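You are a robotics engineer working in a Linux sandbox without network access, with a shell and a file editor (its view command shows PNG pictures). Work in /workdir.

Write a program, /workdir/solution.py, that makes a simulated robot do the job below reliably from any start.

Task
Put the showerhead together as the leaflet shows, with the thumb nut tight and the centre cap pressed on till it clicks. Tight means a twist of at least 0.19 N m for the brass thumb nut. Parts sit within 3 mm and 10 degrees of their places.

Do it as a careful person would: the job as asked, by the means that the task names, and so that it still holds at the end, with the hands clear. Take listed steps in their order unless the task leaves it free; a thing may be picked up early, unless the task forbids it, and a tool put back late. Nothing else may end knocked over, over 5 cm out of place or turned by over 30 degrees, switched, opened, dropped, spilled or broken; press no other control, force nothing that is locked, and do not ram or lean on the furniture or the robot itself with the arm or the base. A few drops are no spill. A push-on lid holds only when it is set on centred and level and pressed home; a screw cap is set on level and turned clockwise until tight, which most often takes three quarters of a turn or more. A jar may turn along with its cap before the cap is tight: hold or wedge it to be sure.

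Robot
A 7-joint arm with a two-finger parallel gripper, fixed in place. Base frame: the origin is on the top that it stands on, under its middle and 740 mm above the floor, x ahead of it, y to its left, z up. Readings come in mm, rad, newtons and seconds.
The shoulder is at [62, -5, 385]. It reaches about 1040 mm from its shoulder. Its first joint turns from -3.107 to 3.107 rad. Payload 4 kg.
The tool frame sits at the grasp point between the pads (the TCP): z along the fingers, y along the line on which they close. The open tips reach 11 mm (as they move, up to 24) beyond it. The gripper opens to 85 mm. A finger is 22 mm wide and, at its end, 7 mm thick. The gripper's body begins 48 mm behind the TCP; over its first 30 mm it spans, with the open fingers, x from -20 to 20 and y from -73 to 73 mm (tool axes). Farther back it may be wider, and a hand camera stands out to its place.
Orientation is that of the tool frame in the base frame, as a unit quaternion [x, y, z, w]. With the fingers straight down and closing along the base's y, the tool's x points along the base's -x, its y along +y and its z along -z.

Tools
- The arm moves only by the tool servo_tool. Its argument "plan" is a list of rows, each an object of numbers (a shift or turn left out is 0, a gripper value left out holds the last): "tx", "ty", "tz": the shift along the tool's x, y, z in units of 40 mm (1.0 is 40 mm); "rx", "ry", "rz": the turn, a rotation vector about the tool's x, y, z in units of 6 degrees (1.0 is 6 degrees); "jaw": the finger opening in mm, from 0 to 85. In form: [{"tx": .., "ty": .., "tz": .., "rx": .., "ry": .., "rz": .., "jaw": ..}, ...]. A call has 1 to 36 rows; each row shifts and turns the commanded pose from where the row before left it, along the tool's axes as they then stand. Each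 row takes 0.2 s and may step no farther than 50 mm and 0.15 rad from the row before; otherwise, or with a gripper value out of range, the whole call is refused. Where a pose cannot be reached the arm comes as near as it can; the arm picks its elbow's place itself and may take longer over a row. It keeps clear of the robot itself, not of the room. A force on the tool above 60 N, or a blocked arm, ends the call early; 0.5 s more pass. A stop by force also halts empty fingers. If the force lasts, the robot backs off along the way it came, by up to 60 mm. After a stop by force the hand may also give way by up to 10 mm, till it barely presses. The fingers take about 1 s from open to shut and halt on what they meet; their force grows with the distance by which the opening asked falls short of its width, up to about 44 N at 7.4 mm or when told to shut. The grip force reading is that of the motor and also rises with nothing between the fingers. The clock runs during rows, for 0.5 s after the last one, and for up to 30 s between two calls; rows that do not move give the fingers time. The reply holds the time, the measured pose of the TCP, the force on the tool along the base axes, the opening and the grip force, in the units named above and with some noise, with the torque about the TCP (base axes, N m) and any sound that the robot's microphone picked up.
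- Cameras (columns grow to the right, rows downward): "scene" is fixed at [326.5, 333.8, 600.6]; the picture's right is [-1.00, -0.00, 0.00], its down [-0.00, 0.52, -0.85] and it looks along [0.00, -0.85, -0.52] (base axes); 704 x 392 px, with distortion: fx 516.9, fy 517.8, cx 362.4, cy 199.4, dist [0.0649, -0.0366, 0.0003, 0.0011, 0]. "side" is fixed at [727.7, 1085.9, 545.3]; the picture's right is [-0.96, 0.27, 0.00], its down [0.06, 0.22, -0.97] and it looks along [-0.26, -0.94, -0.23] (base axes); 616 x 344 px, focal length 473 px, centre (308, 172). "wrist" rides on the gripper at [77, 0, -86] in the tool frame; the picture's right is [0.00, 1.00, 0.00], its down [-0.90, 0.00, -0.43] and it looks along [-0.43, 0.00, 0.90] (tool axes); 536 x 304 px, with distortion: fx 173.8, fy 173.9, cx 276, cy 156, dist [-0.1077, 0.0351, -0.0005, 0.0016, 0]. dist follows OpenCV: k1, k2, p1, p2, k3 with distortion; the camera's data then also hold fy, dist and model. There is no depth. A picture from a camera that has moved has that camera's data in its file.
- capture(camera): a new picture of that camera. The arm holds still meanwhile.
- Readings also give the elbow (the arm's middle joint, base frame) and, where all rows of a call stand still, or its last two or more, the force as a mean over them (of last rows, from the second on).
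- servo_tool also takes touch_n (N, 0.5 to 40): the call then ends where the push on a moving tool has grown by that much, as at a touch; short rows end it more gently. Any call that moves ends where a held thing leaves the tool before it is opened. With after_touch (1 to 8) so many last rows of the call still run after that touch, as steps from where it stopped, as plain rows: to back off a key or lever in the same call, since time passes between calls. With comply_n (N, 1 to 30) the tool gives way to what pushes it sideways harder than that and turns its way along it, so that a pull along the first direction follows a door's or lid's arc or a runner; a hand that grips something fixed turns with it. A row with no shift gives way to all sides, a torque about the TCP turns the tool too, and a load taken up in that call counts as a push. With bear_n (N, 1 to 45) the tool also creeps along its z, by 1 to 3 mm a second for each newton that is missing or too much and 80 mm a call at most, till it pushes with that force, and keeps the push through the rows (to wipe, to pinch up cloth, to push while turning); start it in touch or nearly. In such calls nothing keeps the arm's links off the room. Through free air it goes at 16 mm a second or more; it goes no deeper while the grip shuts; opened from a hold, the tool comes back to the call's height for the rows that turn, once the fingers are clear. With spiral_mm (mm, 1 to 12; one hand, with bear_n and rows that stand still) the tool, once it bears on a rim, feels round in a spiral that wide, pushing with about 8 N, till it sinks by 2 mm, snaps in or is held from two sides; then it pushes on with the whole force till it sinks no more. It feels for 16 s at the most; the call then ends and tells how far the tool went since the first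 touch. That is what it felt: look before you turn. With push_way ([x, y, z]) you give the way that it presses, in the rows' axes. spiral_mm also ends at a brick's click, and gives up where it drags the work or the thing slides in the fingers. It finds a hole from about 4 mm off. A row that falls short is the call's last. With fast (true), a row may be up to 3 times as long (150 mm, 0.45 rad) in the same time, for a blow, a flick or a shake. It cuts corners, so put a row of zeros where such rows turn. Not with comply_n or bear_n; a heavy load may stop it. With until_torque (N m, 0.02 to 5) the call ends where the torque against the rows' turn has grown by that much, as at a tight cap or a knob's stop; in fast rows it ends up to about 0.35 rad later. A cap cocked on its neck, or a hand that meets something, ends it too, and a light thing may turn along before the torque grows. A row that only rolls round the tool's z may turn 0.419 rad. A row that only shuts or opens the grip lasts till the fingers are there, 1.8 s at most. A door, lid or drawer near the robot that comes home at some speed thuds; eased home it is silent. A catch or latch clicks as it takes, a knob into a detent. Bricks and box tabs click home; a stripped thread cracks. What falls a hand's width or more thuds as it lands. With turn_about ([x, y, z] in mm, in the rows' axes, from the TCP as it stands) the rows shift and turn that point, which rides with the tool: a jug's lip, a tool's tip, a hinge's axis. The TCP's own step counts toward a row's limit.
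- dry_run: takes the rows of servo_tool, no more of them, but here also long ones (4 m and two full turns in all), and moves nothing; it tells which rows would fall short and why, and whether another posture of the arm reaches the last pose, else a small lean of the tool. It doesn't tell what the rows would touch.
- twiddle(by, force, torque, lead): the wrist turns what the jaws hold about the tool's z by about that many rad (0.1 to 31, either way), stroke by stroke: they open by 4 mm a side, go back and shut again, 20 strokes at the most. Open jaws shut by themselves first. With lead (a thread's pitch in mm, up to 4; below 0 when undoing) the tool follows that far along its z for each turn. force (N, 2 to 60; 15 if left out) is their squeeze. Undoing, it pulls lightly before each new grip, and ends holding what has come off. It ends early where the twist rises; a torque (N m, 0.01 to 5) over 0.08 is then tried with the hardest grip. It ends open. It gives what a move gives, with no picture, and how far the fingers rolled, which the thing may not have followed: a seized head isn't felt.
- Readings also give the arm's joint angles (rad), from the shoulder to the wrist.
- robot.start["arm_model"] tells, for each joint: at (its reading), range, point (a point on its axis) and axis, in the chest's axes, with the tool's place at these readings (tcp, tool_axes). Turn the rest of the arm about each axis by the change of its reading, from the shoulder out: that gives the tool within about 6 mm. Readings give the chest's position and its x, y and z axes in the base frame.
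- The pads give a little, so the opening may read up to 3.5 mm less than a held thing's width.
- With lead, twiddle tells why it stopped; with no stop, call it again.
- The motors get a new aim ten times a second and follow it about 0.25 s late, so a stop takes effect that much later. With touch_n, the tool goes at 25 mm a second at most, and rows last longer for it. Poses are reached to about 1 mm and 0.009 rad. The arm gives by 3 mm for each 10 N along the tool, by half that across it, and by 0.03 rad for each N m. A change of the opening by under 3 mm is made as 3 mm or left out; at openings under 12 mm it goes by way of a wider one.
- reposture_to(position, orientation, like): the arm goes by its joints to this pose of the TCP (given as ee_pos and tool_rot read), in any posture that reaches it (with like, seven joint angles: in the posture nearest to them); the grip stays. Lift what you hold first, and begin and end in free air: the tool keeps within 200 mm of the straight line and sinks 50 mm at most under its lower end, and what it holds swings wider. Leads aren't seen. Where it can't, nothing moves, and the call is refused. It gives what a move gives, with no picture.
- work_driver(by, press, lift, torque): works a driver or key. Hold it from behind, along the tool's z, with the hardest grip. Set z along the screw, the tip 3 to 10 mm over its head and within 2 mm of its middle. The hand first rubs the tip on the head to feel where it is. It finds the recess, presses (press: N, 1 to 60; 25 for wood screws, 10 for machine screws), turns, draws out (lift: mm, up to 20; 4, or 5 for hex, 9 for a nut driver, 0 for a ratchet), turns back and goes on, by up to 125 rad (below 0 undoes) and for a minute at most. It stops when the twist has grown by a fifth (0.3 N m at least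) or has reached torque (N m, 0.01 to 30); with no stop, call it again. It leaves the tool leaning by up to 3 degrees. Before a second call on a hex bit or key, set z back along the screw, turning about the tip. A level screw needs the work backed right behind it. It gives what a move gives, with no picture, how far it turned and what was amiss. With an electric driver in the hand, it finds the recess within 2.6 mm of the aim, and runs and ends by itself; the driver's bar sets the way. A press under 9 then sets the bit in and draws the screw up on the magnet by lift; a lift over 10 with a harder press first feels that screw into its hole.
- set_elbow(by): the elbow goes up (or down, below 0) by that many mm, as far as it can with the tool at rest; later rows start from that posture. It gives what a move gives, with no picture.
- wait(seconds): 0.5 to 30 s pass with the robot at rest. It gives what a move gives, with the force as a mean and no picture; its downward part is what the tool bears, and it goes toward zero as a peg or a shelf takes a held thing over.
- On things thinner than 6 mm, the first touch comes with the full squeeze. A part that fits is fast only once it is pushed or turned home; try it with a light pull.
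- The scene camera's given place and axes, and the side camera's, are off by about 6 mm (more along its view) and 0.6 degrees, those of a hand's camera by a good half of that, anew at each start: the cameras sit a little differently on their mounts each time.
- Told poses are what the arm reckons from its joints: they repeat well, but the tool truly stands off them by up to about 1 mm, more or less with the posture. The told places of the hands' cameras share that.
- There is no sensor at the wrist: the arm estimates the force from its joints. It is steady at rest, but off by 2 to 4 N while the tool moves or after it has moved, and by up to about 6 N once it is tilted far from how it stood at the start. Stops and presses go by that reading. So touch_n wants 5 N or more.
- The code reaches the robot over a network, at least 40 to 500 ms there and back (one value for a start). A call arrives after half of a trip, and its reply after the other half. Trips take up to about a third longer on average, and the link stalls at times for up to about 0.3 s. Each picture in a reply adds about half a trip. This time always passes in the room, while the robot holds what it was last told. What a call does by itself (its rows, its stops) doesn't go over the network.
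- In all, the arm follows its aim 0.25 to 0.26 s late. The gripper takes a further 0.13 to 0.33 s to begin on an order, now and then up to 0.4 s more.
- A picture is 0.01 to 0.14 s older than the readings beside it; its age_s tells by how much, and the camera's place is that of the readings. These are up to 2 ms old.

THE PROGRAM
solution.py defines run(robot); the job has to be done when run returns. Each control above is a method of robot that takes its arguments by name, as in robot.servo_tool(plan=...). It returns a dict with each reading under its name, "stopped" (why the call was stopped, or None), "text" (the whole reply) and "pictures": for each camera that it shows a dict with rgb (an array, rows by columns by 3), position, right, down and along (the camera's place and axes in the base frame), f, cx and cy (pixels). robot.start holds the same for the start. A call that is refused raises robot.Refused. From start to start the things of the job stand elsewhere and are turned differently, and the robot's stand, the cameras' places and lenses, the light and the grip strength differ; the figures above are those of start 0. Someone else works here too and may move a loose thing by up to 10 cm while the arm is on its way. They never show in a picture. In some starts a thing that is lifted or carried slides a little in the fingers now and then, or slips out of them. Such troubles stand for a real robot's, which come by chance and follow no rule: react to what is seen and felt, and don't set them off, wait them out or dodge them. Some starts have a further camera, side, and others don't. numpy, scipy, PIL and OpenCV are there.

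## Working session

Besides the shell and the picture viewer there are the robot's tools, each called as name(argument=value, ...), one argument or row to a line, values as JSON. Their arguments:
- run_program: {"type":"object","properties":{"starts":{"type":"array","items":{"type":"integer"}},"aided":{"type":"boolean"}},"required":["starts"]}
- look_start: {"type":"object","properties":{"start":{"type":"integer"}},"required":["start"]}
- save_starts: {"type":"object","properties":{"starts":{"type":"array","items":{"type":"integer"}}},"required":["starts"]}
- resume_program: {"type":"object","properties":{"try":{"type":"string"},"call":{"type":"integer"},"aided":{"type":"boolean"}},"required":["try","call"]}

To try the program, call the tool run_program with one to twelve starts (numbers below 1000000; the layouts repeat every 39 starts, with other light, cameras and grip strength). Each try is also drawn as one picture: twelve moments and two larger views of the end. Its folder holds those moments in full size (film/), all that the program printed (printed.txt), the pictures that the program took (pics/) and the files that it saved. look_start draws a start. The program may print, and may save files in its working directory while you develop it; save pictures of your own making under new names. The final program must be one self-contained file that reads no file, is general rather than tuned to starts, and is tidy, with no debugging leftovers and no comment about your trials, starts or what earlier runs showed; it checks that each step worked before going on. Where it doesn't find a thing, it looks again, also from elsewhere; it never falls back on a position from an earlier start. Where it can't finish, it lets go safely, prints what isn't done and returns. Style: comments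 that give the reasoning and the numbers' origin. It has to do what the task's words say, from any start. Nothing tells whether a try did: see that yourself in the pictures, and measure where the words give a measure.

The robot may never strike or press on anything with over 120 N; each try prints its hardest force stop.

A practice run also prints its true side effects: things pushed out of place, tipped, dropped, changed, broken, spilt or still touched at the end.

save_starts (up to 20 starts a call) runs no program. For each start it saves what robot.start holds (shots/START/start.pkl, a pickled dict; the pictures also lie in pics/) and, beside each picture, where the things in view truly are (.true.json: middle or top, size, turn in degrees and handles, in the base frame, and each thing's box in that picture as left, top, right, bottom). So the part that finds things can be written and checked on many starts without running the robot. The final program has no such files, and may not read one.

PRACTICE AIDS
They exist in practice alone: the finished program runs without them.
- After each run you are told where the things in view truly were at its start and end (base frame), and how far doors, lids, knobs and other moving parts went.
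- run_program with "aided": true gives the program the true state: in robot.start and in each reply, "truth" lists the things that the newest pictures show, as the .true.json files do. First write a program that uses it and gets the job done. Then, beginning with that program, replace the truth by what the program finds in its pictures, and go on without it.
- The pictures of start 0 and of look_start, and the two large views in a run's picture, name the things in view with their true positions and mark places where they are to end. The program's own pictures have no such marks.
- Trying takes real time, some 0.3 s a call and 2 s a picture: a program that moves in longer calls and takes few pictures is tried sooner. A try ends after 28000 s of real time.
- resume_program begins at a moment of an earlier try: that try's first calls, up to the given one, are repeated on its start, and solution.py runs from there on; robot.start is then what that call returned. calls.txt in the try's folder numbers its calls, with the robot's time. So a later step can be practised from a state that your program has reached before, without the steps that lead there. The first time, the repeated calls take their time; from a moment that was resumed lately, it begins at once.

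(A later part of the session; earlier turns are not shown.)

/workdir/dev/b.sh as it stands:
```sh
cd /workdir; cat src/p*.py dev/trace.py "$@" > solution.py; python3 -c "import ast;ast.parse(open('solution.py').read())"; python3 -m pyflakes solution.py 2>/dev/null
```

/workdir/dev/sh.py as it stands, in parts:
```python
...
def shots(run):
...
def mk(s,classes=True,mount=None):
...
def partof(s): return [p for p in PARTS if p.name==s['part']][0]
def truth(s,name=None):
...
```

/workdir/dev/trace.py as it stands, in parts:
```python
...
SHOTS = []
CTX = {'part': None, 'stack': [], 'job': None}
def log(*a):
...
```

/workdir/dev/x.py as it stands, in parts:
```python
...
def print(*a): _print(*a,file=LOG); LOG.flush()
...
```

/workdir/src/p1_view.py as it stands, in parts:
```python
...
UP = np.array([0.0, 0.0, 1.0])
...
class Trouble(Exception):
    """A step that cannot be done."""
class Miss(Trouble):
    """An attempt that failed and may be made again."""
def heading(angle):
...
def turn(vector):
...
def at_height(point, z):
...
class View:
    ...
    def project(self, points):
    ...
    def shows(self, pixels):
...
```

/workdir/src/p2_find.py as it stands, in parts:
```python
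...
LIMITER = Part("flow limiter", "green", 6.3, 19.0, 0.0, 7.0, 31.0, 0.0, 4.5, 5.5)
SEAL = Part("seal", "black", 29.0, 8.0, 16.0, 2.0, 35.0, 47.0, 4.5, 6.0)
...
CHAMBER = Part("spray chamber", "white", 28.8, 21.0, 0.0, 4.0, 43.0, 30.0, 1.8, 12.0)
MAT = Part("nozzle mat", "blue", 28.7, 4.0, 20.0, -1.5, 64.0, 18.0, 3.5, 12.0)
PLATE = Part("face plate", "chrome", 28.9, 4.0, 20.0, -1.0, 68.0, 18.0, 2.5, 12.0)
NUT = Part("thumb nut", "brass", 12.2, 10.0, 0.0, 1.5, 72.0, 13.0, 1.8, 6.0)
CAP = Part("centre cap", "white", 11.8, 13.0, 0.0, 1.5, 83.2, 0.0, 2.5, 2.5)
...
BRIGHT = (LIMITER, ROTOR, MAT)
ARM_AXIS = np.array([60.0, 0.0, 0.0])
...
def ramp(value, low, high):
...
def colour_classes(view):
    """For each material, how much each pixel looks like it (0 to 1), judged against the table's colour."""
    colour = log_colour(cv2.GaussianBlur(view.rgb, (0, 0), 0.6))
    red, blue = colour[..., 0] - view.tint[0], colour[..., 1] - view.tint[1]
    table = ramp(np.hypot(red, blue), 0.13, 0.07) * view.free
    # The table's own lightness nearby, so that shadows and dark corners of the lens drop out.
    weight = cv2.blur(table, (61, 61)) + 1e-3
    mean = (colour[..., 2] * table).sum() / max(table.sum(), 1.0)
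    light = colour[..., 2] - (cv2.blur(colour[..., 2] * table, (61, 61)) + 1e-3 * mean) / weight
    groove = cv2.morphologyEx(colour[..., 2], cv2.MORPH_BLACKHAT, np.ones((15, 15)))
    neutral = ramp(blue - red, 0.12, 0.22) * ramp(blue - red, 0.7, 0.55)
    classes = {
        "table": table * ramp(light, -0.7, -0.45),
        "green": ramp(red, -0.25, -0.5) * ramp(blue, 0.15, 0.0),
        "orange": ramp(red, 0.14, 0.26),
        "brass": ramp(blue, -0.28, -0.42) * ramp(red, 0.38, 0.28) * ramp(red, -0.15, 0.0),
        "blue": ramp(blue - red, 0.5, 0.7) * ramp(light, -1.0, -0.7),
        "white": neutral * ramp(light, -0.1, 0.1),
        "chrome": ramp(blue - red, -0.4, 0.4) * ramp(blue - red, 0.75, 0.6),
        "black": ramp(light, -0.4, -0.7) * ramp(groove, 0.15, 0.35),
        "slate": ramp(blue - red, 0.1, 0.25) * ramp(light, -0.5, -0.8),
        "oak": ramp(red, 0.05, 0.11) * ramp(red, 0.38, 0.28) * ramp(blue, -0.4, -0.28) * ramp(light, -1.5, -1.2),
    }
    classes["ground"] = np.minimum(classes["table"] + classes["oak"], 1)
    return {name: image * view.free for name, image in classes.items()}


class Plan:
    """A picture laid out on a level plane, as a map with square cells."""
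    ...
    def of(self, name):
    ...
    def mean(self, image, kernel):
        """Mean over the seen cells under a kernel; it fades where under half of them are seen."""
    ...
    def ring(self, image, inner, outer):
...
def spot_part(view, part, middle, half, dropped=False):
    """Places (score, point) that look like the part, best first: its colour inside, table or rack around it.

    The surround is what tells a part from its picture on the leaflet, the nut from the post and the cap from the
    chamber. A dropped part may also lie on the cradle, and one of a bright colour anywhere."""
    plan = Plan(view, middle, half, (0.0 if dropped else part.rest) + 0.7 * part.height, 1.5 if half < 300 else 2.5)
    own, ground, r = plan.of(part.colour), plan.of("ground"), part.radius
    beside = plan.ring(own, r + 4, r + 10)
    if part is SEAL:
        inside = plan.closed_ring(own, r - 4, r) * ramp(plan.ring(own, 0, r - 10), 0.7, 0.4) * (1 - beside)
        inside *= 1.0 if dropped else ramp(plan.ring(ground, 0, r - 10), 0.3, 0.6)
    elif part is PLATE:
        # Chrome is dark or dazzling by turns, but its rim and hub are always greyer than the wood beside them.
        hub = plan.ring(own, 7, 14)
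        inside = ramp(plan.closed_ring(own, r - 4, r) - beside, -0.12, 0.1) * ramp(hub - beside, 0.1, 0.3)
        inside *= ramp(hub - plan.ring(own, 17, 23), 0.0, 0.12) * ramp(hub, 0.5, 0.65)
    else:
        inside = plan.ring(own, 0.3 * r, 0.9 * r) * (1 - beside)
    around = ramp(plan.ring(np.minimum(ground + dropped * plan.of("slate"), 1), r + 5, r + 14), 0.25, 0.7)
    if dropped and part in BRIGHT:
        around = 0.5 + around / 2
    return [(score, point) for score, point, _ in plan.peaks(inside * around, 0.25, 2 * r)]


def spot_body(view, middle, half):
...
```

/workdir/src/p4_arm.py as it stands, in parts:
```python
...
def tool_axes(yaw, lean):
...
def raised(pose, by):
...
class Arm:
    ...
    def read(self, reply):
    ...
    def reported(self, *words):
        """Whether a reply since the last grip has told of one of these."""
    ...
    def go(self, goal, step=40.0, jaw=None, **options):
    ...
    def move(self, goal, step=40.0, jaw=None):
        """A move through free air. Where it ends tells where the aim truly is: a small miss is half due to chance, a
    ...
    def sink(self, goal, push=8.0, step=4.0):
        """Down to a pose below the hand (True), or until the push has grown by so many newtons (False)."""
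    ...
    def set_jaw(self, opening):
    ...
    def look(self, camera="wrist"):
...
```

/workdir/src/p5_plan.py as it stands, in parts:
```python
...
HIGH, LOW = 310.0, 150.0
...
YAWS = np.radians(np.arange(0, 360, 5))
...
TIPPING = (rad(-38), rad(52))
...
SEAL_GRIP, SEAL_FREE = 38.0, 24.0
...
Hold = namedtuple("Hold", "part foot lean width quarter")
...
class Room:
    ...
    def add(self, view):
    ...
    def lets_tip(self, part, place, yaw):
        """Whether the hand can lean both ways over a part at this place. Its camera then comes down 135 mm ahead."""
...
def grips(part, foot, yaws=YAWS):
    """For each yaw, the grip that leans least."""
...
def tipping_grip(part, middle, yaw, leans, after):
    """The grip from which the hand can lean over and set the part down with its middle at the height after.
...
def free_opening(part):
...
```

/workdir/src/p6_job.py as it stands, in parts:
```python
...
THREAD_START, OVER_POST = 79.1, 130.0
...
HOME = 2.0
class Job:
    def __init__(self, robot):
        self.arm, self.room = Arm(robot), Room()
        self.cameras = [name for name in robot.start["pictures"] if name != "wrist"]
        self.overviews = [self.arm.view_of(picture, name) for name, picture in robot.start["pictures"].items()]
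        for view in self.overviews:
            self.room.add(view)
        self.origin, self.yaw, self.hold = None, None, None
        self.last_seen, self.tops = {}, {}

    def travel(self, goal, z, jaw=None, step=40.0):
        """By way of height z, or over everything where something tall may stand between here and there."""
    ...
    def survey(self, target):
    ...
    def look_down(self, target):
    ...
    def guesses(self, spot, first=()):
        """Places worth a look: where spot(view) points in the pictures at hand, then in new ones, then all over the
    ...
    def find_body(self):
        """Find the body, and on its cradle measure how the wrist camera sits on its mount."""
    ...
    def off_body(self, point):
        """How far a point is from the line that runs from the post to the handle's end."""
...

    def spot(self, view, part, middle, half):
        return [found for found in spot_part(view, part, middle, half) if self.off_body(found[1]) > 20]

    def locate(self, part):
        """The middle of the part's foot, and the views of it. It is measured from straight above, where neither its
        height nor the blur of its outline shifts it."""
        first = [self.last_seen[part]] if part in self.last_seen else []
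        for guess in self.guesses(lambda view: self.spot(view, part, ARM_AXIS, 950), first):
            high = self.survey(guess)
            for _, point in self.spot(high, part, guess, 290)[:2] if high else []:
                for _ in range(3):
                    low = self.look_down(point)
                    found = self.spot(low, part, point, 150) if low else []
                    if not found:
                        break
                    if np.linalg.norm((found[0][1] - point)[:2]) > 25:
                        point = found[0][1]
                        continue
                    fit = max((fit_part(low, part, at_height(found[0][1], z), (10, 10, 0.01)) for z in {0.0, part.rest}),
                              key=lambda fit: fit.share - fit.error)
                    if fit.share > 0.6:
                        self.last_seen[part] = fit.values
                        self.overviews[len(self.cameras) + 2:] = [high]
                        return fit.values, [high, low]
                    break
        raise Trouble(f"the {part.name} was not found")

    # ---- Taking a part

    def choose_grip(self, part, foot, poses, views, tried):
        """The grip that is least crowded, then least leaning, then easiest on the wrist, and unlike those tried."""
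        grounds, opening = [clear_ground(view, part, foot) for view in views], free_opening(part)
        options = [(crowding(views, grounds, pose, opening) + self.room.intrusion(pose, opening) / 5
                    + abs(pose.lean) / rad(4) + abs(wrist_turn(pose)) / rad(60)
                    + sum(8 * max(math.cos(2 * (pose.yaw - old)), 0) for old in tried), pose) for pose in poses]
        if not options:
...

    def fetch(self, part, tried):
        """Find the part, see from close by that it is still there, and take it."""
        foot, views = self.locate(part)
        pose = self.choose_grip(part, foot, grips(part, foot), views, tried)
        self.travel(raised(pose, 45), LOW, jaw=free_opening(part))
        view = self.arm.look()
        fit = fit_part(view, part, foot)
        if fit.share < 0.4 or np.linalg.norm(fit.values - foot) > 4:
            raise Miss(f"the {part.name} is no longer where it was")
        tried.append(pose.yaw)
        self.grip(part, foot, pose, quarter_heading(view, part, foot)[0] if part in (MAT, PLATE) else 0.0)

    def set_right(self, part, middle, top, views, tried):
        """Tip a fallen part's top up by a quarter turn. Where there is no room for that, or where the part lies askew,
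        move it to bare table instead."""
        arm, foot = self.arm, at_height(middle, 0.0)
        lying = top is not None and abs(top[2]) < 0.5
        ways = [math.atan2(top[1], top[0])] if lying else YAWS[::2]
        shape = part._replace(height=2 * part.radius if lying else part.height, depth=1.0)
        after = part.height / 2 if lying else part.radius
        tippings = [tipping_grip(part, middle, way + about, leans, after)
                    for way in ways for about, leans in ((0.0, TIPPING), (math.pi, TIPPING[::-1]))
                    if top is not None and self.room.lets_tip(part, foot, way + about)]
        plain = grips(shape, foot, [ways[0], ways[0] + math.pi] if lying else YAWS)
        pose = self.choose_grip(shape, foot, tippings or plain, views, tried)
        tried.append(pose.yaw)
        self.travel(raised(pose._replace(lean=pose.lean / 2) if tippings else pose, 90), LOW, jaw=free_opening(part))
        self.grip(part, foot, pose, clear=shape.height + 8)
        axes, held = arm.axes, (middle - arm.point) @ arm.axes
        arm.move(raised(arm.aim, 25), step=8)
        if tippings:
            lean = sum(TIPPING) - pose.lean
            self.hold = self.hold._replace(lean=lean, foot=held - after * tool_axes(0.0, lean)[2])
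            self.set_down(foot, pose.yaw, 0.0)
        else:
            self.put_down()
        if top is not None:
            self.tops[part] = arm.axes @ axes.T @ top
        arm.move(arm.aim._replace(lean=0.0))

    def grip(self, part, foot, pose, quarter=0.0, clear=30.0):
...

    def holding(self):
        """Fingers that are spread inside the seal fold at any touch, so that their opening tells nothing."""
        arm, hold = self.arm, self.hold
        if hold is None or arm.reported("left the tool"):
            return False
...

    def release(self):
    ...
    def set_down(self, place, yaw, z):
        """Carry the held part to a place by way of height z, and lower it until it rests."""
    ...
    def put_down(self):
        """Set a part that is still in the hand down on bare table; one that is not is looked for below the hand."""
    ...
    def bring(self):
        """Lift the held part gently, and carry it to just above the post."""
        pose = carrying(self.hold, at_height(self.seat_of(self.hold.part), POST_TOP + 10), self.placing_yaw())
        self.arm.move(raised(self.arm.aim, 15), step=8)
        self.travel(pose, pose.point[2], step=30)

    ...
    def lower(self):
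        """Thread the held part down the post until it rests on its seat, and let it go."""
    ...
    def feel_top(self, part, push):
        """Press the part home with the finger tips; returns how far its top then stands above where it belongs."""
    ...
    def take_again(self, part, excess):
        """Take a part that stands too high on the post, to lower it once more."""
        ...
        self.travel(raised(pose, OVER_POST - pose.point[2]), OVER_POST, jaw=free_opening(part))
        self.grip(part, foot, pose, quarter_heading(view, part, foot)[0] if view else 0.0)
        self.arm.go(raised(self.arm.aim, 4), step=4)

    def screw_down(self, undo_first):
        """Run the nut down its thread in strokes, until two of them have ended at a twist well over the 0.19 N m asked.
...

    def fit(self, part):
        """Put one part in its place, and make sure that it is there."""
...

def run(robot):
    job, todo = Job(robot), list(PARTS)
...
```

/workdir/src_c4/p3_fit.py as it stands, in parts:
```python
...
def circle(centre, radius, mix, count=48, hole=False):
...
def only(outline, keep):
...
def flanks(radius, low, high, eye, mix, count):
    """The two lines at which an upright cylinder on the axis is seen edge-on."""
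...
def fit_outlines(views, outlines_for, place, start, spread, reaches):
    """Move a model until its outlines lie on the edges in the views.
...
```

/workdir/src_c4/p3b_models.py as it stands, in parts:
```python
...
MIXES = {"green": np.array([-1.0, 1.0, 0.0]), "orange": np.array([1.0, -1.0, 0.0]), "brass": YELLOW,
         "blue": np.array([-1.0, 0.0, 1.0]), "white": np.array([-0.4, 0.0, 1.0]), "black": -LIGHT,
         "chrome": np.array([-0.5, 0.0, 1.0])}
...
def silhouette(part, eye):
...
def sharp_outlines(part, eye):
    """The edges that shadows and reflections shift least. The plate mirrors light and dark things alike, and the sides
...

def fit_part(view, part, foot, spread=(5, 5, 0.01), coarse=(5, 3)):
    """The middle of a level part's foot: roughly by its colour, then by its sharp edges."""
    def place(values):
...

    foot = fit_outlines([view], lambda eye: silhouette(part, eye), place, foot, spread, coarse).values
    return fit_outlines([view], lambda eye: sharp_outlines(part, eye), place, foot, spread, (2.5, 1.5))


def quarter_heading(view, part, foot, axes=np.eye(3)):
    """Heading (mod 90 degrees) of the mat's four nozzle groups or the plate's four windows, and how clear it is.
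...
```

```bash
cd /workdir; python3 - <<'EOF'
import re
def sub(path, old, new):
    s=open(path).read(); assert s.count(old)==1, (path, old, s.count(old)); open(path,'w').write(s.replace(old,new))
sub('src/p2_find.py','''        "black": ramp(light''','''        "dazzling": ramp(view.rgb[..., 0], 225, 245) * ramp(view.rgb[..., 1], 195, 210),
        "black": ramp(light''')
sub('src/p2_find.py','''        inside = plan.ring(own, 0.3 * r, 0.9 * r) * (1 - beside)
''','''        inside = plan.ring(own, 0.3 * r, 0.9 * r) * (1 - beside)
    if part is NUT:
        # Where it mirrors a lamp, the nut loses its colour. Its dark bore then tells it from the cap.
        dazzle = plan.of("dazzling")
        lit = plan.ring(np.maximum(dazzle, own), 6, 10) * ramp(plan.ring(dazzle, 0, 2.5), 0.5, 0.2)
        inside = np.maximum(inside, lit * ramp(plan.ring(np.maximum(dazzle, own), r + 2, r + 8), 0.5, 0.2))
''')
sub('src/p3b_models.py','''    foot = fit_outlines([view], lambda eye: silhouette(part, eye), place, foot, spread, coarse).values
    return fit_outlines([view], lambda eye: sharp_outlines(part, eye), place, foot, spread, (2.5, 1.5))
''','''    rough = fit_outlines([view], lambda eye: silhouette(part, eye), place, foot, spread, (5, 3)).values
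    return max((fit_outlines([view], lambda eye: sharp_outlines(part, eye), place, start, spread, (2.5, 1.5))
                for start in (rough, foot)), key=lambda fit: fit.share - fit.error)


def lying_outlines(part, eye):
    """A part on its side, seen from above: its flanks, and the upper arcs of its two ends."""
    mix, outlines = MIXES[part.colour], []
    for z, way in ((0.0, -UP), (part.height, UP)):
        end = circle((0, 0, z), part.radius, mix)
        upper = end.outward[:, :2] @ eye[:2] > 0.6 * np.linalg.norm(eye[:2])
        outlines.append(only(end._replace(outward=np.tile(way, (len(upper), 1))), upper))
    return outlines + flanks(part.radius, 1.5, part.height - 1.5, eye, mix, int(part.height / 2))


def fit_lying(view, part, point):
    """Middle (x, y) and heading of the axis of a part on its side; the moments of its colour give the first guess."""
    def place(values):
        axes = turn(UP * values[2]) @ turn([0.0, math.pi / 2, 0.0])
        return at_height(values, part.radius) - part.height / 2 * axes[:, 2], axes

    plan = Plan(view, point, part.radius + 12, part.radius, 1.0)
    blob = cv2.moments(plan.of(part.colour) + 1e-6)
    middle = plan.points[0, 0, :2] + np.array([blob["m10"], blob["m01"]]) / blob["m00"]
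    yaw = math.atan2(2 * blob["mu11"], blob["mu20"] - blob["mu02"]) / 2 + (part is not LIMITER) * math.pi / 2
    return fit_outlines([view], lambda eye: lying_outlines(part, eye), place, [*middle, yaw], [5, 5, 0.3], (4, 3, 2))
''')
sub('src/p3b_models.py','spread=(5, 5, 0.01), coarse=(5, 3)):','spread=(5, 5, 0.01)):')
sub('src/p3b_models.py','''"""The middle of a level part's foot: roughly by its colour, then by its sharp edges."""''','''"""The middle of a level part's foot: roughly by its colour, unless glare spoils that, then by its sharp edges."""''')
EOF
python3 dev/t30.py | awk '{print $NF, $0}' | sort -n | head -14
cat > dev/t32.py <<'EOF'
exec(open('/workdir/dev/sh.py').read())
for run,ks in (('029_start14',(10,12,14,20,22,24)),('028_start14',(12,14,16,22)),('030_start14',(8,13,18,34,38,40,42,46,49,51,54))):
    S=shots('runs/'+run)
    for k in ks:
        s=S[k]; v=mk(s); p=partof(s); c=v.position*[1,1,0]; F=spot_part(v,p,c,120,True)
        if not F: print(run,k,p.name,'none'); continue
        c=F[0][1]; U=[fit_part(v,p,at_height(c,z),(10,10,.01)) for z in {0.,p.rest}]; L=fit_lying(v,p,c)
        f,t=truth(s)
        print(run,k,p.name,round(F[0][0],2),'up',[(u.values.round(1),round(u.share,2),round(u.error,2)) for u in U],'ly',L.values,round(L.share,2),round(L.error,2),t and (t['centre'],t['tilt']))
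EOF
python3 dev/t32.py
```

```text
0.38 030_start14 7 397 [190. 150.  76.] [ 0.08 -0.34] -0.06 0.38
0.4 /020_start0 40 372 [182. 150.  79.] [ 0.06 -0.33] 0.23 0.4
0.43 /020_start0 46 373 [167. 138.  73.] [ 0.05 -0.33] 0.26 0.43
0.45 /019_start4 40 374 [175. 147.  79.] [ 0.06 -0.34] 0.19 0.45
0.48 026_start14 8 395 [183. 146.  80.] [ 0.07 -0.27] -0.06 0.48
0.49 023_start25 3 375 [195. 158.  84.] [ 0.06 -0.28] 0.05 0.49
0.52 /023_start9 45 378 [228. 192. 110.] [ 0.05 -0.3 ] 0.17 0.52
0.57 023_start25 50 376 [245. 203. 105.] [ 0.04 -0.31] 0.31 0.57
0.58 023_start37 50 379 [158. 121.  58.] [ 0.09 -0.37] -0.12 0.58
0.66 023_start13 37 369 [184. 147.  76.] [ 0.08 -0.36] 0.44 0.66
0.71 028_start14 21 397 [245. 208. 115.] [ 0.01 -0.32] 3.88 0.71
0.72 023_start37 24 393 [128.  96.  45.] [ 0.11 -0.38] -0.23 0.72
0.75 027_start14 15 397 [252. 215. 120.] [ 0.   -0.26] 0.25 0.75
0.75 029_start14 15 397 [250. 214. 119.] [ 0.   -0.27] 0.25 0.75
029_start14 10 flow limiter 0.84 up [(array([409.4, 237.8,   0. ]), 0.87, 0.24)] ly [406.18 238.69  -0.18] 0.41 0.35 ([411.0, 238.0, 10.0], 0)
029_start14 12 flow limiter 0.99 up [(array([411.2, 242.6,   0. ]), 0.38, 0.23)] ly [412.91 239.66  -1.05] 1.0 0.18 ([414.0, 239.0, 7.0], 90)
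029_start14 14 flow limiter 0.87 up [(array([413.4, 239.4,   0. ]), 0.88, 0.23)] ly [413.3  235.86  -1.59] 0.41 0.45 ([414.0, 239.0, 10.0], 180)
029_start14 20 centre cap 0.99 up [(array([379.8, 140.7,  -0. ]), 1.0, 0.1)] ly [378.27 139.85   0.52] 0.28 0.65 ([381.0, 140.0, 7.0], 0)
029_start14 22 centre cap 0.66 up [(array([383.8, 135. ,  -0. ]), 0.53, 0.29)] ly [380.5  137.82   2.44] 0.88 0.21 ([381.0, 138.0, 12.0], 90)
029_start14 24 centre cap 0.98 up [(array([381.7, 138.8,   0. ]), 1.0, 0.08)] ly [378.1  139.58   2.93] 0.38 0.65 None
028_start14 12 flow limiter 0.98 up [(array([273.2, 323.2,   0. ]), 0.37, 0.26)] ly [275.92 320.8   -0.78] 1.0 0.18 ([277.0, 321.0, 7.0], 90)
028_start14 14 flow limiter 0.98 up [(array([276.3, 324.6,   0. ]), 0.25, 0.31)] ly [277.91 322.98  -0.76] 1.0 0.23 ([279.0, 323.0, 7.0], 90)
028_start14 16 flow limiter 0.98 up [(array([281.5, 322.3,   0. ]), 0.28, 0.2)] ly [279.24 324.47  -0.75] 1.0 0.22 ([280.0, 324.0, 6.0], 90)
028_start14 22 centre cap 0.67 up [(array([356.1, 152.7,  -0. ]), 0.4, 0.29)] ly [354.82 154.07   2.25] 0.9 0.21 ([356.0, 154.0, 12.0], 90)
030_start14 8 thumb nut 1.0 up [(array([570.3, 213.9,  -0. ]), 1.0, 0.19)] ly [564.72 213.55   0.12] 0.29 0.75 ([571.0, 214.0, 5.0], 0)
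030_start14 13 thumb nut 1.0 up [(array([570.4, 213.5,   0. ]), 1.0, 0.15)] ly [571.1  212.28   0.33] 0.45 0.39 ([571.0, 214.0, 5.0], 0)
030_start14 18 thumb nut 1.0 up [(array([570.1, 213.9,   0. ]), 1.0, 0.19)] ly [566.77 214.58  -0.12] 0.32 0.25 ([571.0, 214.0, 5.0], 0)
030_start14 34 rotor 0.62 up [(array([526.4, 284.9,   0. ]), 1.0, 0.27)] ly [526.55 284.25   0.35] 0.32 0.74 ([527.0, 285.0, 5.0], 0)
030_start14 38 rotor 0.39 up [(array([350.7, 353.7,   0. ]), 0.18, 0.26)] ly [350.33 352.55   2.97] 0.87 0.1 ([351.0, 353.0, 21.0], 90)
030_start14 40 rotor 0.6 up [(array([352.7, 352.1,   0. ]), 0.98, 0.27)] ly [352.94 351.47   0.45] 0.39 0.39 None
030_start14 42 spray chamber 0.92 up [(array([611.8,  -3.6,  -0. ]), 1.0, 0.13)] ly [608.94  -2.8    0.36] 0.33 0.24 None
030_start14 46 nozzle mat 1.0 up [(array([791.1, 112.3,   0. ]), 0.31, 0.21), (array([788.4, 113.5,  20. ]), 1.0, 0.06)] ly [786.   109.4    0.74] 0.22 0.55 None
030_start14 49 nozzle mat 1.0 up [(array([290.6, 259.3,  -0. ]), 1.0, 0.07), (array([288.1, 257.9,  20. ]), 0.27, 0.27)] ly [291.37 255.88   0.53] 0.16 0.16 None
030_start14 51 face plate 1.0 up [(array([850.3,  64.5,   0. ]), 0.54, 0.39), (array([850.3,  66.1,  20. ]), 0.77, 0.23)] ly [849.54  65.11   2.43] 0.22 0.58 None
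030_start14 54 face plate 1.0 up [(array([170.7, 351. ,  -0. ]), 0.9, 0.23), (array([170.8, 348. ,  20. ]), 0.28, 0.39)] ly [166.91 352.02   0.97] 0.28 0.23 None
```

```bash
cd /workdir; cat > dev/t33.py <<'EOF'
# nut spotting in all high wrist views with the nut on the table: true score and best false one
exec(open('/workdir/dev/sh.py').read())
R=[]
for run in sorted(glob.glob('/workdir/runs/0[123]*')):
    try: S=shots(run)
    except Exception as e: continue
    for k,s in enumerate(S):
        if s['camera']!='wrist' or not s['truth'] or s['point'][2]<250 or s['origin'] is None: continue
        f,t=truth(s,'thumb nut')
        if f is None or f[2]>3: continue
        v=mk(s); px=v.project(f+[[18,0,10],[0,18,10],[-18,0,10],[0,-18,10]])
        if not v.shows(px).all() or np.linalg.norm((v.position-f)[:2])>0.7*v.position[2]: continue
        def off(p):
            o=at_height(p,0)-s['origin']; a=heading(s['yaw']); return np.linalg.norm(o-np.clip(o@a,0,235)*a)
        F=[x for x in spot_part(v,NUT,f,290) if off(x[1])>20]
        tr=max([a for a,p in F if np.linalg.norm((p-f)[:2])<15],default=0); fa=max([a for a,p in F if np.linalg.norm((p-f)[:2])>=15],default=0)
        R.append((tr,fa))
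R=np.array(R); print(len(R),'true',np.sort(R[:,0])[:14].round(2),'false',np.sort(R[:,1])[::-1][:14].round(2))
EOF
python3 dev/t33.py; sed -i 's/"brass": ramp(blue, -0.28, -0.42)/"brass": ramp(blue, -0.22, -0.36)/' src/p2_find.py; python3 dev/t33.py; head -30 dev/t13.py
```

```text
54 true [0.37 0.41 0.42 0.44 0.52 0.54 0.58 0.59 0.65 0.72 0.73 0.76 0.76 0.76] false [0.45 0.42 0.38 0.37 0.36 0.36 0.36 0.36 0.35 0.35 0.35 0.35 0.35 0.34]
54 true [0.73 0.74 0.75 0.75 0.78 0.79 0.81 0.82 0.83 0.84 0.86 0.9  0.91 0.92] false [0.49 0.48 0.45 0.45 0.45 0.44 0.41 0.38 0.37 0.36 0.36 0.36 0.35 0.35]
exec(open('/workdir/dev/lib.py').read())
from multiprocessing import Pool
def one(i):
    v=mkview(f'shots/{i}/pics/000_scene.png'); tr=json.load(open(f'shots/{i}/pics/000_scene.true.json'))['things']
    s=''
    for part in PARTS:
        if not any(w in part.name for w in sys.argv[1:]): continue
        t=[x for x in tr if part.name in x['name']]
        f=spot_part(v,part,ARM_AXIS,950)
        s+=' | '+('' if t else 'hidden ')+' '.join(f"{sc:.2f}{'' if t and np.linalg.norm(p[:2]-t[0]['centre'][:2])<35 else 'X'}" for sc,p in f)
    return f'{i}{s}'
print(';  '.join(Pool(4).map(one,range(39))))
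```

```bash
cd /workdir; python3 dev/t13.py nut; python3 dev/t26.py 2>&1 | tail -8 | cut -c1-1500
```

```text
0 | 1.00 0.54X 0.30X;  1 | 0.99 0.26X;  2 | 1.00 0.31X 0.28X 0.28X;  3 | 1.00 0.47X 0.32X 0.27X;  4 | 1.00 0.26X;  5 | 1.00 0.47X 0.45X 0.36X;  6 | 0.99 0.32X 0.27X 0.26X;  7 | 1.00 0.57X 0.42X 0.38X;  8 | 0.99;  9 | 0.98;  10 | 0.93 0.30X 0.26X;  11 | 0.98 0.34X;  12 | 0.64;  13 | 1.00 0.44X 0.31X;  14 | 1.00 0.25X;  15 | 0.98 0.28X 0.26X;  16 | 0.99;  17 | 0.99 0.31X 0.29X 0.27X;  18 | 1.00 0.32X 0.26X;  19 | 1.00 0.27X;  20 | 1.00;  21 | 1.00 0.40X;  22 | 0.99;  23 | 1.00 0.26X;  24 | 0.99 0.38X;  25 | 0.98 0.37X 0.25X;  26 | 0.99;  27 | 0.99 0.32X 0.30X 0.28X;  28 | 0.99 0.41X 0.34X;  29 | 0.98 0.43X 0.26X;  30 | 0.98 0.27X 0.26X;  31 | 0.99 0.32X;  32 | 1.00 0.34X;  33 | 0.99 0.35X;  34 | 0.95;  35 | 0.99;  36 | 1.00;  37 | 1.00 0.37X;  38 | 0.99
31 scene T0.83 f166:0.28 | _side T0.44 f131:0.28 f85:0.21 | wrist T0.82 f219:0.28 f166:0.16
32 scene T0.83 f146:0.19 | _side T0.52 f62:0.30 f112:0.22 | wrist T0.73
33 scene T0.74 f146:0.19 | _side T0.47 f108:0.28 f445:0.19 | wrist T0.70 f131:0.19 f366:0.15
34 scene T0.76 f120:0.20 f442:0.18 | _side T0.46 f667:0.15 | wrist T0.78 f115:0.19
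35 scene T0.72 | _side T0.44 f68:0.35 f388:0.19 | wrist 
36 scene T0.81 f445:0.17 f639:0.16 | _side T0.50 f95:0.28 f230:0.15 | wrist T0.54 f401:0.16
37 scene T0.53 f106:0.22 | _side T0.60 f149:0.22 f128:0.17 | wrist T0.64 f252:0.18
38 scene T0.74 | _side T0.50 f116:0.29 f457:0.16 | wrist T0.77 f293:0.18
```

```bash
cd /workdir; cat > dev/t34.py <<'EOF'
exec(open('/workdir/dev/sh.py').read())
for run in sorted(glob.glob('/workdir/runs/0[123]*')):
    try: S=shots(run)
    except Exception as e: continue
    for k,s in enumerate(S):
        if s['camera']!='wrist' or not s['truth'] or not 120<s['point'][2]<170 or s['origin'] is None or s['hold']: continue
        for p in (SEAL,MAT,PLATE):
            f,t=truth(s,p.name)
            if f is None or f[2]>25: continue
            v=mk(s,False)
            if np.linalg.norm((v.position-f)[:2])>50 or np.abs(s['mount']).max()==0: continue
            v=mk(s); F=spot_part(v,p,f,60)
            if not F: print(run[-11:],k,p.name,'NONE'); continue
            c=F[0][1]; pl=Plan(v,c,45,12,1.5); oak=pl.ring(pl.of('oak'),31,40)[30,30]
            U=[fit_part(v,p,at_height(c,z),(10,10,.01)) for z in (0.,p.rest)]
            print(run[-11:],k,p.name,f[2],'spot %.2f oak %.2f'%(F[0][0],oak),' | '.join('%.2f %.2f'%(u.share,u.error) for u in U),(U[int(f[2]>5)].values-f)[:2].round(1))
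EOF
python3 dev/t34.py
```

```text
/019_start4 13 nozzle mat 20.0 spot 1.00 oak 0.69 0.26 0.21 | 1.00 0.12 [-0.4  1. ]
/019_start4 31 nozzle mat 20.0 spot 1.00 oak 0.59 0.32 0.25 | 1.00 0.13 [0.  0.9]
/019_start4 31 face plate 20.0 spot 1.00 oak 0.74 0.48 0.49 | 1.00 0.10 [-0.3  0.9]
/019_start4 36 face plate 20.0 spot 1.00 oak 0.74 0.59 0.34 | 0.90 0.10 [-0.1  0.6]
/020_start0 16 nozzle mat 20.0 spot 1.00 oak 0.78 0.30 0.23 | 1.00 0.09 [-0.8  1.5]
/020_start0 31 face plate 20.0 spot 1.00 oak 0.80 0.47 0.46 | 1.00 0.20 [-0.6  0.9]
/020_start0 36 face plate 20.0 spot 1.00 oak 0.63 0.46 0.37 | 0.67 0.10 [-0.3  0.3]
/020_start9 13 nozzle mat 20.0 spot 1.00 oak 0.40 0.28 0.37 | 1.00 0.14 [ 0.1 -1.5]
/020_start9 28 face plate 20.0 spot 1.00 oak 0.26 0.60 0.33 | 1.00 0.17 [-0.2 -1. ]
023_start13 13 seal 16.0 spot 0.46 oak 0.91 0.37 0.37 | 0.93 0.26 [-0.2  0.9]
023_start13 28 nozzle mat 20.0 spot 1.00 oak 0.78 0.32 0.28 | 1.00 0.13 [0.2 0.7]
023_start13 33 face plate 20.0 spot 1.00 oak 0.76 0.43 0.63 | 0.93 0.18 [0.7 0.8]
023_start25 16 seal 16.0 spot 0.57 oak 0.82 0.41 0.40 | 0.99 0.30 [-1.9  0.2]
023_start25 31 nozzle mat 20.0 spot 1.00 oak 0.74 0.30 0.23 | 1.00 0.15 [-1.6 -0.2]
023_start25 36 face plate 20.0 spot 1.00 oak 0.78 0.56 0.35 | 0.88 0.09 [-1.4  0.8]
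023_start37 20 seal 16.0 spot 0.54 oak 0.86 0.36 0.37 | 0.82 0.29 [-1.2  0.2]
023_start37 38 nozzle mat 20.0 spot 1.00 oak 0.82 0.27 0.15 | 1.00 0.24 [-0.6 -0.5]
023_start37 43 face plate 20.0 spot 1.00 oak 0.75 0.51 0.33 | 0.62 0.45 [-0.3 -0.1]
023_start37 46 face plate 20.0 spot 1.00 oak 0.72 0.47 0.48 | 0.68 0.45 [-0.2  0.2]
/023_start9 13 seal 16.0 spot 0.49 oak 0.81 0.39 0.31 | 0.98 0.21 [-0.2 -2. ]
/023_start9 18 seal 16.0 spot 0.51 oak 0.85 0.38 0.29 | 0.94 0.22 [-0.3 -2.2]
/023_start9 36 nozzle mat 20.0 spot 1.00 oak 0.55 0.30 0.34 | 1.00 0.16 [ 0.1 -1.9]
/023_start9 41 face plate 20.0 spot 1.00 oak 0.71 0.62 0.36 | 0.85 0.16 [-0.4 -2.5]
```

```bash
cd /workdir; cat >> src/p3b_models.py <<'EOF'


def upside_down(view, part, foot):
    return False


def lie_of(view, part, point):
    """The middle of a part seen from straight above, and the way that its top points: None if it lies askew, and
    either way along its axis if it lies on its side."""
    plan = Plan(view, point, part.radius + 12, 0.0, 1.5)
    on_rack = plan.of("oak").mean() - 0.15
    fit = max((fit_part(view, part, at_height(point, z), (10, 10, 0.01)) for z in {0.0, part.rest}),
              key=lambda fit: fit.share - fit.error + on_rack * (fit.values[2] > 5))
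    # Much of the plate's rim may mirror the wood around it.
    if fit.share > (0.45 if part is PLATE else 0.6):
        return fit.values + part.height / 2 * UP, -UP if upside_down(view, part, fit.values) else UP
    fit = fit_lying(view, part, point)
    if fit.share > 0.7:
        return at_height(fit.values, part.radius), heading(fit.values[2])
    return at_height(point, part.height / 2), None
EOF
python3 - <<'EOF'
def sub(path, old, new):
    s=open(path).read(); assert s.count(old)==1, (path, old, s.count(old)); open(path,'w').write(s.replace(old,new))
s=open('src/p6_job.py').read()
a=s.index('    def spot(self, view'); b=s.index('    # ---- Taking a part')
s=s[:a]+'''    def spot(self, view, part, middle, half):
        """Head, handle and post share their colours with the dull parts, which are therefore not looked for there."""
        return [(score, point) for score, point in spot_part(view, part, middle, half, part in self.astray)
                if part in BRIGHT or (self.off_body(point) > 20 and np.linalg.norm((point - self.origin)[:2]) > 42)]

    def close_in(self, part, point):
        """A view from straight above what was spotted at this point, its score there, and its place."""
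        for _ in range(3):
            view = self.look_down(point)
            found = self.spot(view, part, point, 150) if view else []
            if not found:
                break
            if np.linalg.norm((found[0][1] - point)[:2]) < 25:
                return view, *found[0]
            point = found[0][1]
        return None, 0.0, point

    def locate(self, part):
        """The part's middle, the way that its top points, and the views of it. It is measured from straight above,
        where neither its height nor the blur of its outline shifts it."""
        first = [self.last_seen[part]] if part in self.last_seen else []
        for guess in self.guesses(lambda view: self.spot(view, part, ARM_AXIS, 950), first):
            high = self.survey(guess)
            for _, point in self.spot(high, part, guess, 290)[:2] if high else []:
                low, score, point = self.close_in(part, point)
                middle, top = lie_of(low, part, point) if low else (None, None)
                if top is not None or (part in self.astray and score > 0.45):
                    self.last_seen[part] = middle
                    self.overviews[len(self.cameras) + 2:] = [high]
                    return middle, top, [high, low]
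        raise (Trouble if part in self.astray else Miss)(f"the {part.name} was not found")

'''+s[b:]
a=s.index('    def fetch(self'); b=s.index('    def holding(self')
s=s[:a]+'''    def fetch(self, part, tried):
        """Find the part, see from close by that it is still there, and take it."""
        middle, top, views = self.locate(part)
        if top is None or top[2] < 0.5:
            self.set_right(part, middle, top, views, tried)
            raise Miss(f"the {part.name} had fallen over")
        foot = middle - part.height / 2 * UP
        pose = self.choose_grip(part, foot, grips(part, foot), views, tried)
        self.travel(raised(pose, 45), LOW, jaw=free_opening(part))
        view = self.arm.look()
        fit = fit_part(view, part, foot)
        if fit.share < 0.4 or np.linalg.norm(fit.values - foot) > 4:
            raise Miss(f"the {part.name} is no longer where it was")
        tried.append(pose.yaw)
        self.grip(part, foot, pose, quarter_heading(view, part, foot)[0] if part in (MAT, PLATE) else 0.0)

    def set_right(self, part, middle, top, views, tried):
        """Tip a fallen part's top up by a quarter turn. Where there is no room for that, or where the part lies askew,
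        it is only taken up, to be set down on bare table."""
        arm, foot = self.arm, at_height(middle, 0.0)
        lying = top is not None and abs(top[2]) < 0.5
        if lying and top @ self.tops.get(part, top) < 0:
            top = -top
        ways = [math.atan2(top[1], top[0])] if lying else YAWS[::2]
        shape = part._replace(height=2 * part.radius if lying else part.height, depth=1.0)
        after = part.height / 2 if lying else part.radius
        tippings = [tipping_grip(part, middle, way + about, leans, after)
                    for way in ways for about, leans in ((0.0, TIPPING), (math.pi, TIPPING[::-1]))
                    if top is not None and self.room.lets_tip(part, foot, way + about)]
        plain = grips(shape, foot, [ways[0], ways[0] + math.pi] if lying else YAWS)
        pose = self.choose_grip(shape, foot, tippings or plain, views, tried)
        tried.append(pose.yaw)
        self.travel(raised(pose._replace(lean=pose.lean / 2) if tippings else pose, 90), LOW, jaw=free_opening(part))
        self.grip(part, foot, pose, clear=shape.height + 8)
        if tippings:
            axes, lean = arm.axes, sum(TIPPING) - pose.lean
            held = self.hold.foot + middle[2] * axes[2]
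            self.hold = self.hold._replace(lean=lean, foot=held - after * tool_axes(0.0, lean)[2])
            self.set_down(foot, pose.yaw, 0.0)
            self.tops[part] = arm.axes @ axes.T @ top
            arm.move(arm.aim._replace(lean=0.0))

    def grip(self, part, foot, pose, quarter=0.0, clear=30.0, lift=15.0):
        """Take the part and lift it gently. One that has been astray may rest on something; it is taken all the same,
        but then it is not known how it sits in the fingers."""
        arm = self.arm
        arm.move(raised(pose, clear), step=15)
        early = not arm.sink(pose, step=5) and arm.point[2] > pose.point[2] + 2
        if early and part not in self.astray:
            raise Miss(f"the fingers met something at the {part.name}")
        if early:
            arm.go(raised(arm.aim, 3.0))
        elif abs(arm.point[2] - pose.point[2]) > 0.7:
            arm.go(raised(arm.aim, 0.7 * (pose.point[2] - arm.point[2])))
        arm.reports = ""
        arm.set_jaw(SEAL_GRIP if part is SEAL else 0.0)
        self.hold = Hold(part, (foot - arm.point) @ arm.axes * [1, 0, 1], pose.lean, arm.opening, quarter - pose.yaw)
        # Something that does not come with a pull of 25 N is not a loose part.
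        if arm.opening < 2.5 or not arm.go(raised(arm.aim, lift), step=5, touch_n=25.0) and self.holding():
            self.release()
            raise Miss(f"the {part.name} is not between the fingers")
        if early or part is not SEAL and abs(self.hold.width - 2 * part.radius) > 3.5:
            raise Miss(f"the {part.name} sits askew in the fingers")

'''+s[b:]
open('src/p6_job.py','w').write(s)
P='src/p6_job.py'
sub(P,'self.last_seen, self.tops = {}, {}','''# Parts that may no longer stand as they were laid out; where each was last seen, and its top once it was tipped.
        self.astray, self.last_seen, self.tops = set(), {}, {}''')
sub(P,'''        """Lift the held part gently, and carry it to just above the post."""''','''        """Carry the held part to just above the post."""''')
sub(P,'''        self.arm.move(raised(self.arm.aim, 15), step=8)
        self.travel(pose, pose.point[2], step=30)''','''        self.travel(pose, pose.point[2], step=30)''')
sub(P,'''[0] if view else 0.0)
        self.arm.go(raised(self.arm.aim, 4), step=4)
''','''[0] if view else 0.0,
                  clear=OVER_POST - pose.point[2], lift=4.0)
''')
s=open(P).read()
a=s.index('    def fit(self'); b=s.index('def run(robot)')
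s=s[:a]+'''    def place(self, part, excess, tried):
        """Bring a part that is missing, or lower one again that stands too high."""
        try:
            if excess < -HOME:
                self.fetch(part, tried)
                self.bring()
                self.lower()
            elif excess > HOME and part is not NUT:
                self.take_again(part, excess)
                self.lower()
        except Miss:
            # A part that left the hand over the head may have fallen into its place.
            if not self.hold or self.holding() or np.linalg.norm((self.arm.point - self.origin)[:2]) > 45:
                raise
            self.astray.add(part)
            self.put_down()

    def fit(self, part):
        """Put one part in its place, and make sure that it is there."""
        tried, excess = [], -math.inf
        for _ in range(16):
            try:
                self.put_down()
                self.place(part, excess, tried)
                tight = part is not NUT or self.screw_down(excess > HOME)
                excess = self.feel_top(part, 25.0 if part is CAP else 10.0)
                if excess > HOME:
                    excess = self.feel_top(part, 18.0)
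                if abs(excess) < HOME and tight and (part is not CAP or self.arm.reported("snap", "click")):
                    return
            except Miss:
                excess = -math.inf
            self.astray.add(part)
        raise Trouble(f"the {part.name} could not be fitted")


'''+s[b:]
open(P,'w').write(s)
EOF
cat > dev/x_tip.py <<'EOF'


def _run(robot):
    job = Job(robot); job.find_body()
    for part in (CHAMBER, NUT, MAT, PLATE):
        CTX['part'] = part
        try:
            if part.rest:
                job.fetch(part, []); job.put_down()
            job.astray.add(part); tips = 0
            for k in range(5):
                middle, top, views = job.locate(part)
                log('STATE', part.name, middle, top, [x for x in SHOTS[-1]['truth'] or [] if part.name in x['name']])
                if tips == 2: break
                if top is not None and top[2] > 0.5: top = -UP
                job.tops.setdefault(part, top); old = job.tops.get(part)
                try:
                    job.set_right(part, middle, top, views, [])
                    tips += job.hold is None
                except Miss as e: log('MISS', e)
                job.put_down()
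        except Trouble as e:
            log('TROUBLE', e); job.put_down()
EOF
sh dev/b.sh dev/x_tip.py
```

```text
(no output)
```

run_program(
  starts=[14],
  aided=true,
)

```text
start 14: the program crashed; ended at 375 s after 223 calls; force stops 0; side effects: hs nozzles is still touched; picture: runs/031_start14/film.png
truly, at the start (base frame, mm): green flow limiter middle [411.0, 238.0, 10.0], turned -150.0 degrees; black seal middle [727.0, 160.0, 20.0], turned 143.0 degrees; orange rotor middle [527.0, 285.0, 5.0], turned -24.0 degrees; white spray chamber middle [613.0, -4.0, 11.0], turned -109.0 degrees; blue nozzle mat middle [789.0, 113.0, 25.0], turned 163.0 degrees; chrome face plate middle [851.0, 66.0, 22.0], turned 128.0 degrees; brass thumb nut middle [571.0, 214.0, 5.0], turned -174.0 degrees; white centre cap middle [511.0, 183.0, 7.0], turned -22.0 degrees
truly, at the end (base frame, mm): green flow limiter middle [411.0, 238.0, 10.0], turned -150.0 degrees; black seal middle [727.0, 160.0, 20.0], turned 143.0 degrees; orange rotor middle [527.0, 285.0, 5.0], turned -24.0 degrees; white spray chamber middle [383.0, 140.0, 11.0], turned -146.0 degrees; blue nozzle mat middle [228.0, 288.0, 122.0], turned 132.0 degrees; chrome face plate middle [851.0, 66.0, 22.0], turned 128.0 degrees; brass thumb nut middle [349.0, 345.0, 5.0], turned -1.0 degrees; white centre cap middle [511.0, 183.0, 7.0], turned -22.0 degrees
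Traceback (most recent call last):
  File "solution.py", line 1403, in _run
    job.put_down()
    ~~~~~~~~~~~~^^
  File "solution.py", line 1337, in g
    r = f(*a, **k)
  File "solution.py", line 1141, in put_down
    self.set_down(*self.room.spare_place(self.hold.part, self.arm.point), OVER_POST + 10)
    ~~~~~~~~~~~~~^^^^^^^^^^^^^^^^^^^^^^^^^^^^^^^^^^^^^^^^^^^^^^^^^^^^^^^^^^^^^^^^^^^^^^^^
  File "solution.py", line 1337, in g
    r = f(*a, **k)
  File "solution.py", line 1133, in set_down
    self.travel(raised(pose, 25), z, step=25)
    ~~~~~~~~~~~^^^^^^^^^^^^^^^^^^^^^^^^^^^^^^
  File "solution.py", line 919, in travel
    arm.travel(goal, z, jaw, step)
    ~~~~~~~~~~^^^^^^^^^^^^^^^^^^^^
  File "solution.py", line 655, in travel
    self.move(goal._replace(point=at_height(goal.point, z)), step, jaw)
    ~~~~~~~~~^^^^^^^^^^^^^^^^^^^^^^^^^^^^^^^^^^^^^^^^^^^^^^^^^^^^^^^^^^
  File "solution.py", line 645, in move
    raise Miss("the arm does not reach its pose")
<run_path>.Miss: the arm does not reach its pose

During handling of the above exception, another exception occurred:

Traceback (most recent call last):
  File "solution.py", line 1376, in run
    spy = Spy(robot); _run(spy)
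                      ~~~~^^^^^
  File "solution.py", line 1405, in _run
    log('TROUBLE', e); job.put_down()
                       ~~~~~~~~~~~~^^
  File "solution.py", line 1337, in g
    r = f(*a, **k)
  File "solution.py", line 1141, in put_down
    self.set_down(*self.room.spare_place(self.hold.part, self.arm.point), OVER_POST + 10)
    ~~~~~~~~~~~~~^^^^^^^^^^^^^^^^^^^^^^^^^^^^^^^^^^^^^^^^^^^^^^^^^^^^^^^^^^^^^^^^^^^^^^^^
  File "solution.py", line 1337, in g
    r = f(*a, **k)
  File "solution.py", line 1133, in set_down
    self.travel(raised(pose, 25), z, step=25)
    ~~~~~~~~~~~^^^^^^^^^^^^^^^^^^^^^^^^^^^^^^
  File "solution.py", line 919, in travel
    arm.travel(goal, z, jaw, step)
    ~~~~~~~~~~^^^^^^^^^^^^^^^^^^^^
  File "solution.py", line 655, in travel
    self.move(goal._replace(point=at_height(goal.point, z)), step, jaw)
    ~~~~~~~~~^^^^^^^^^^^^^^^^^^^^^^^^^^^^^^^^^^^^^^^^^^^^^^^^^^^^^^^^^^
  File "solution.py", line 645, in move
    raise Miss("the arm does not reach its pose")
<run_path>.Miss: the arm does not reach its pose
```

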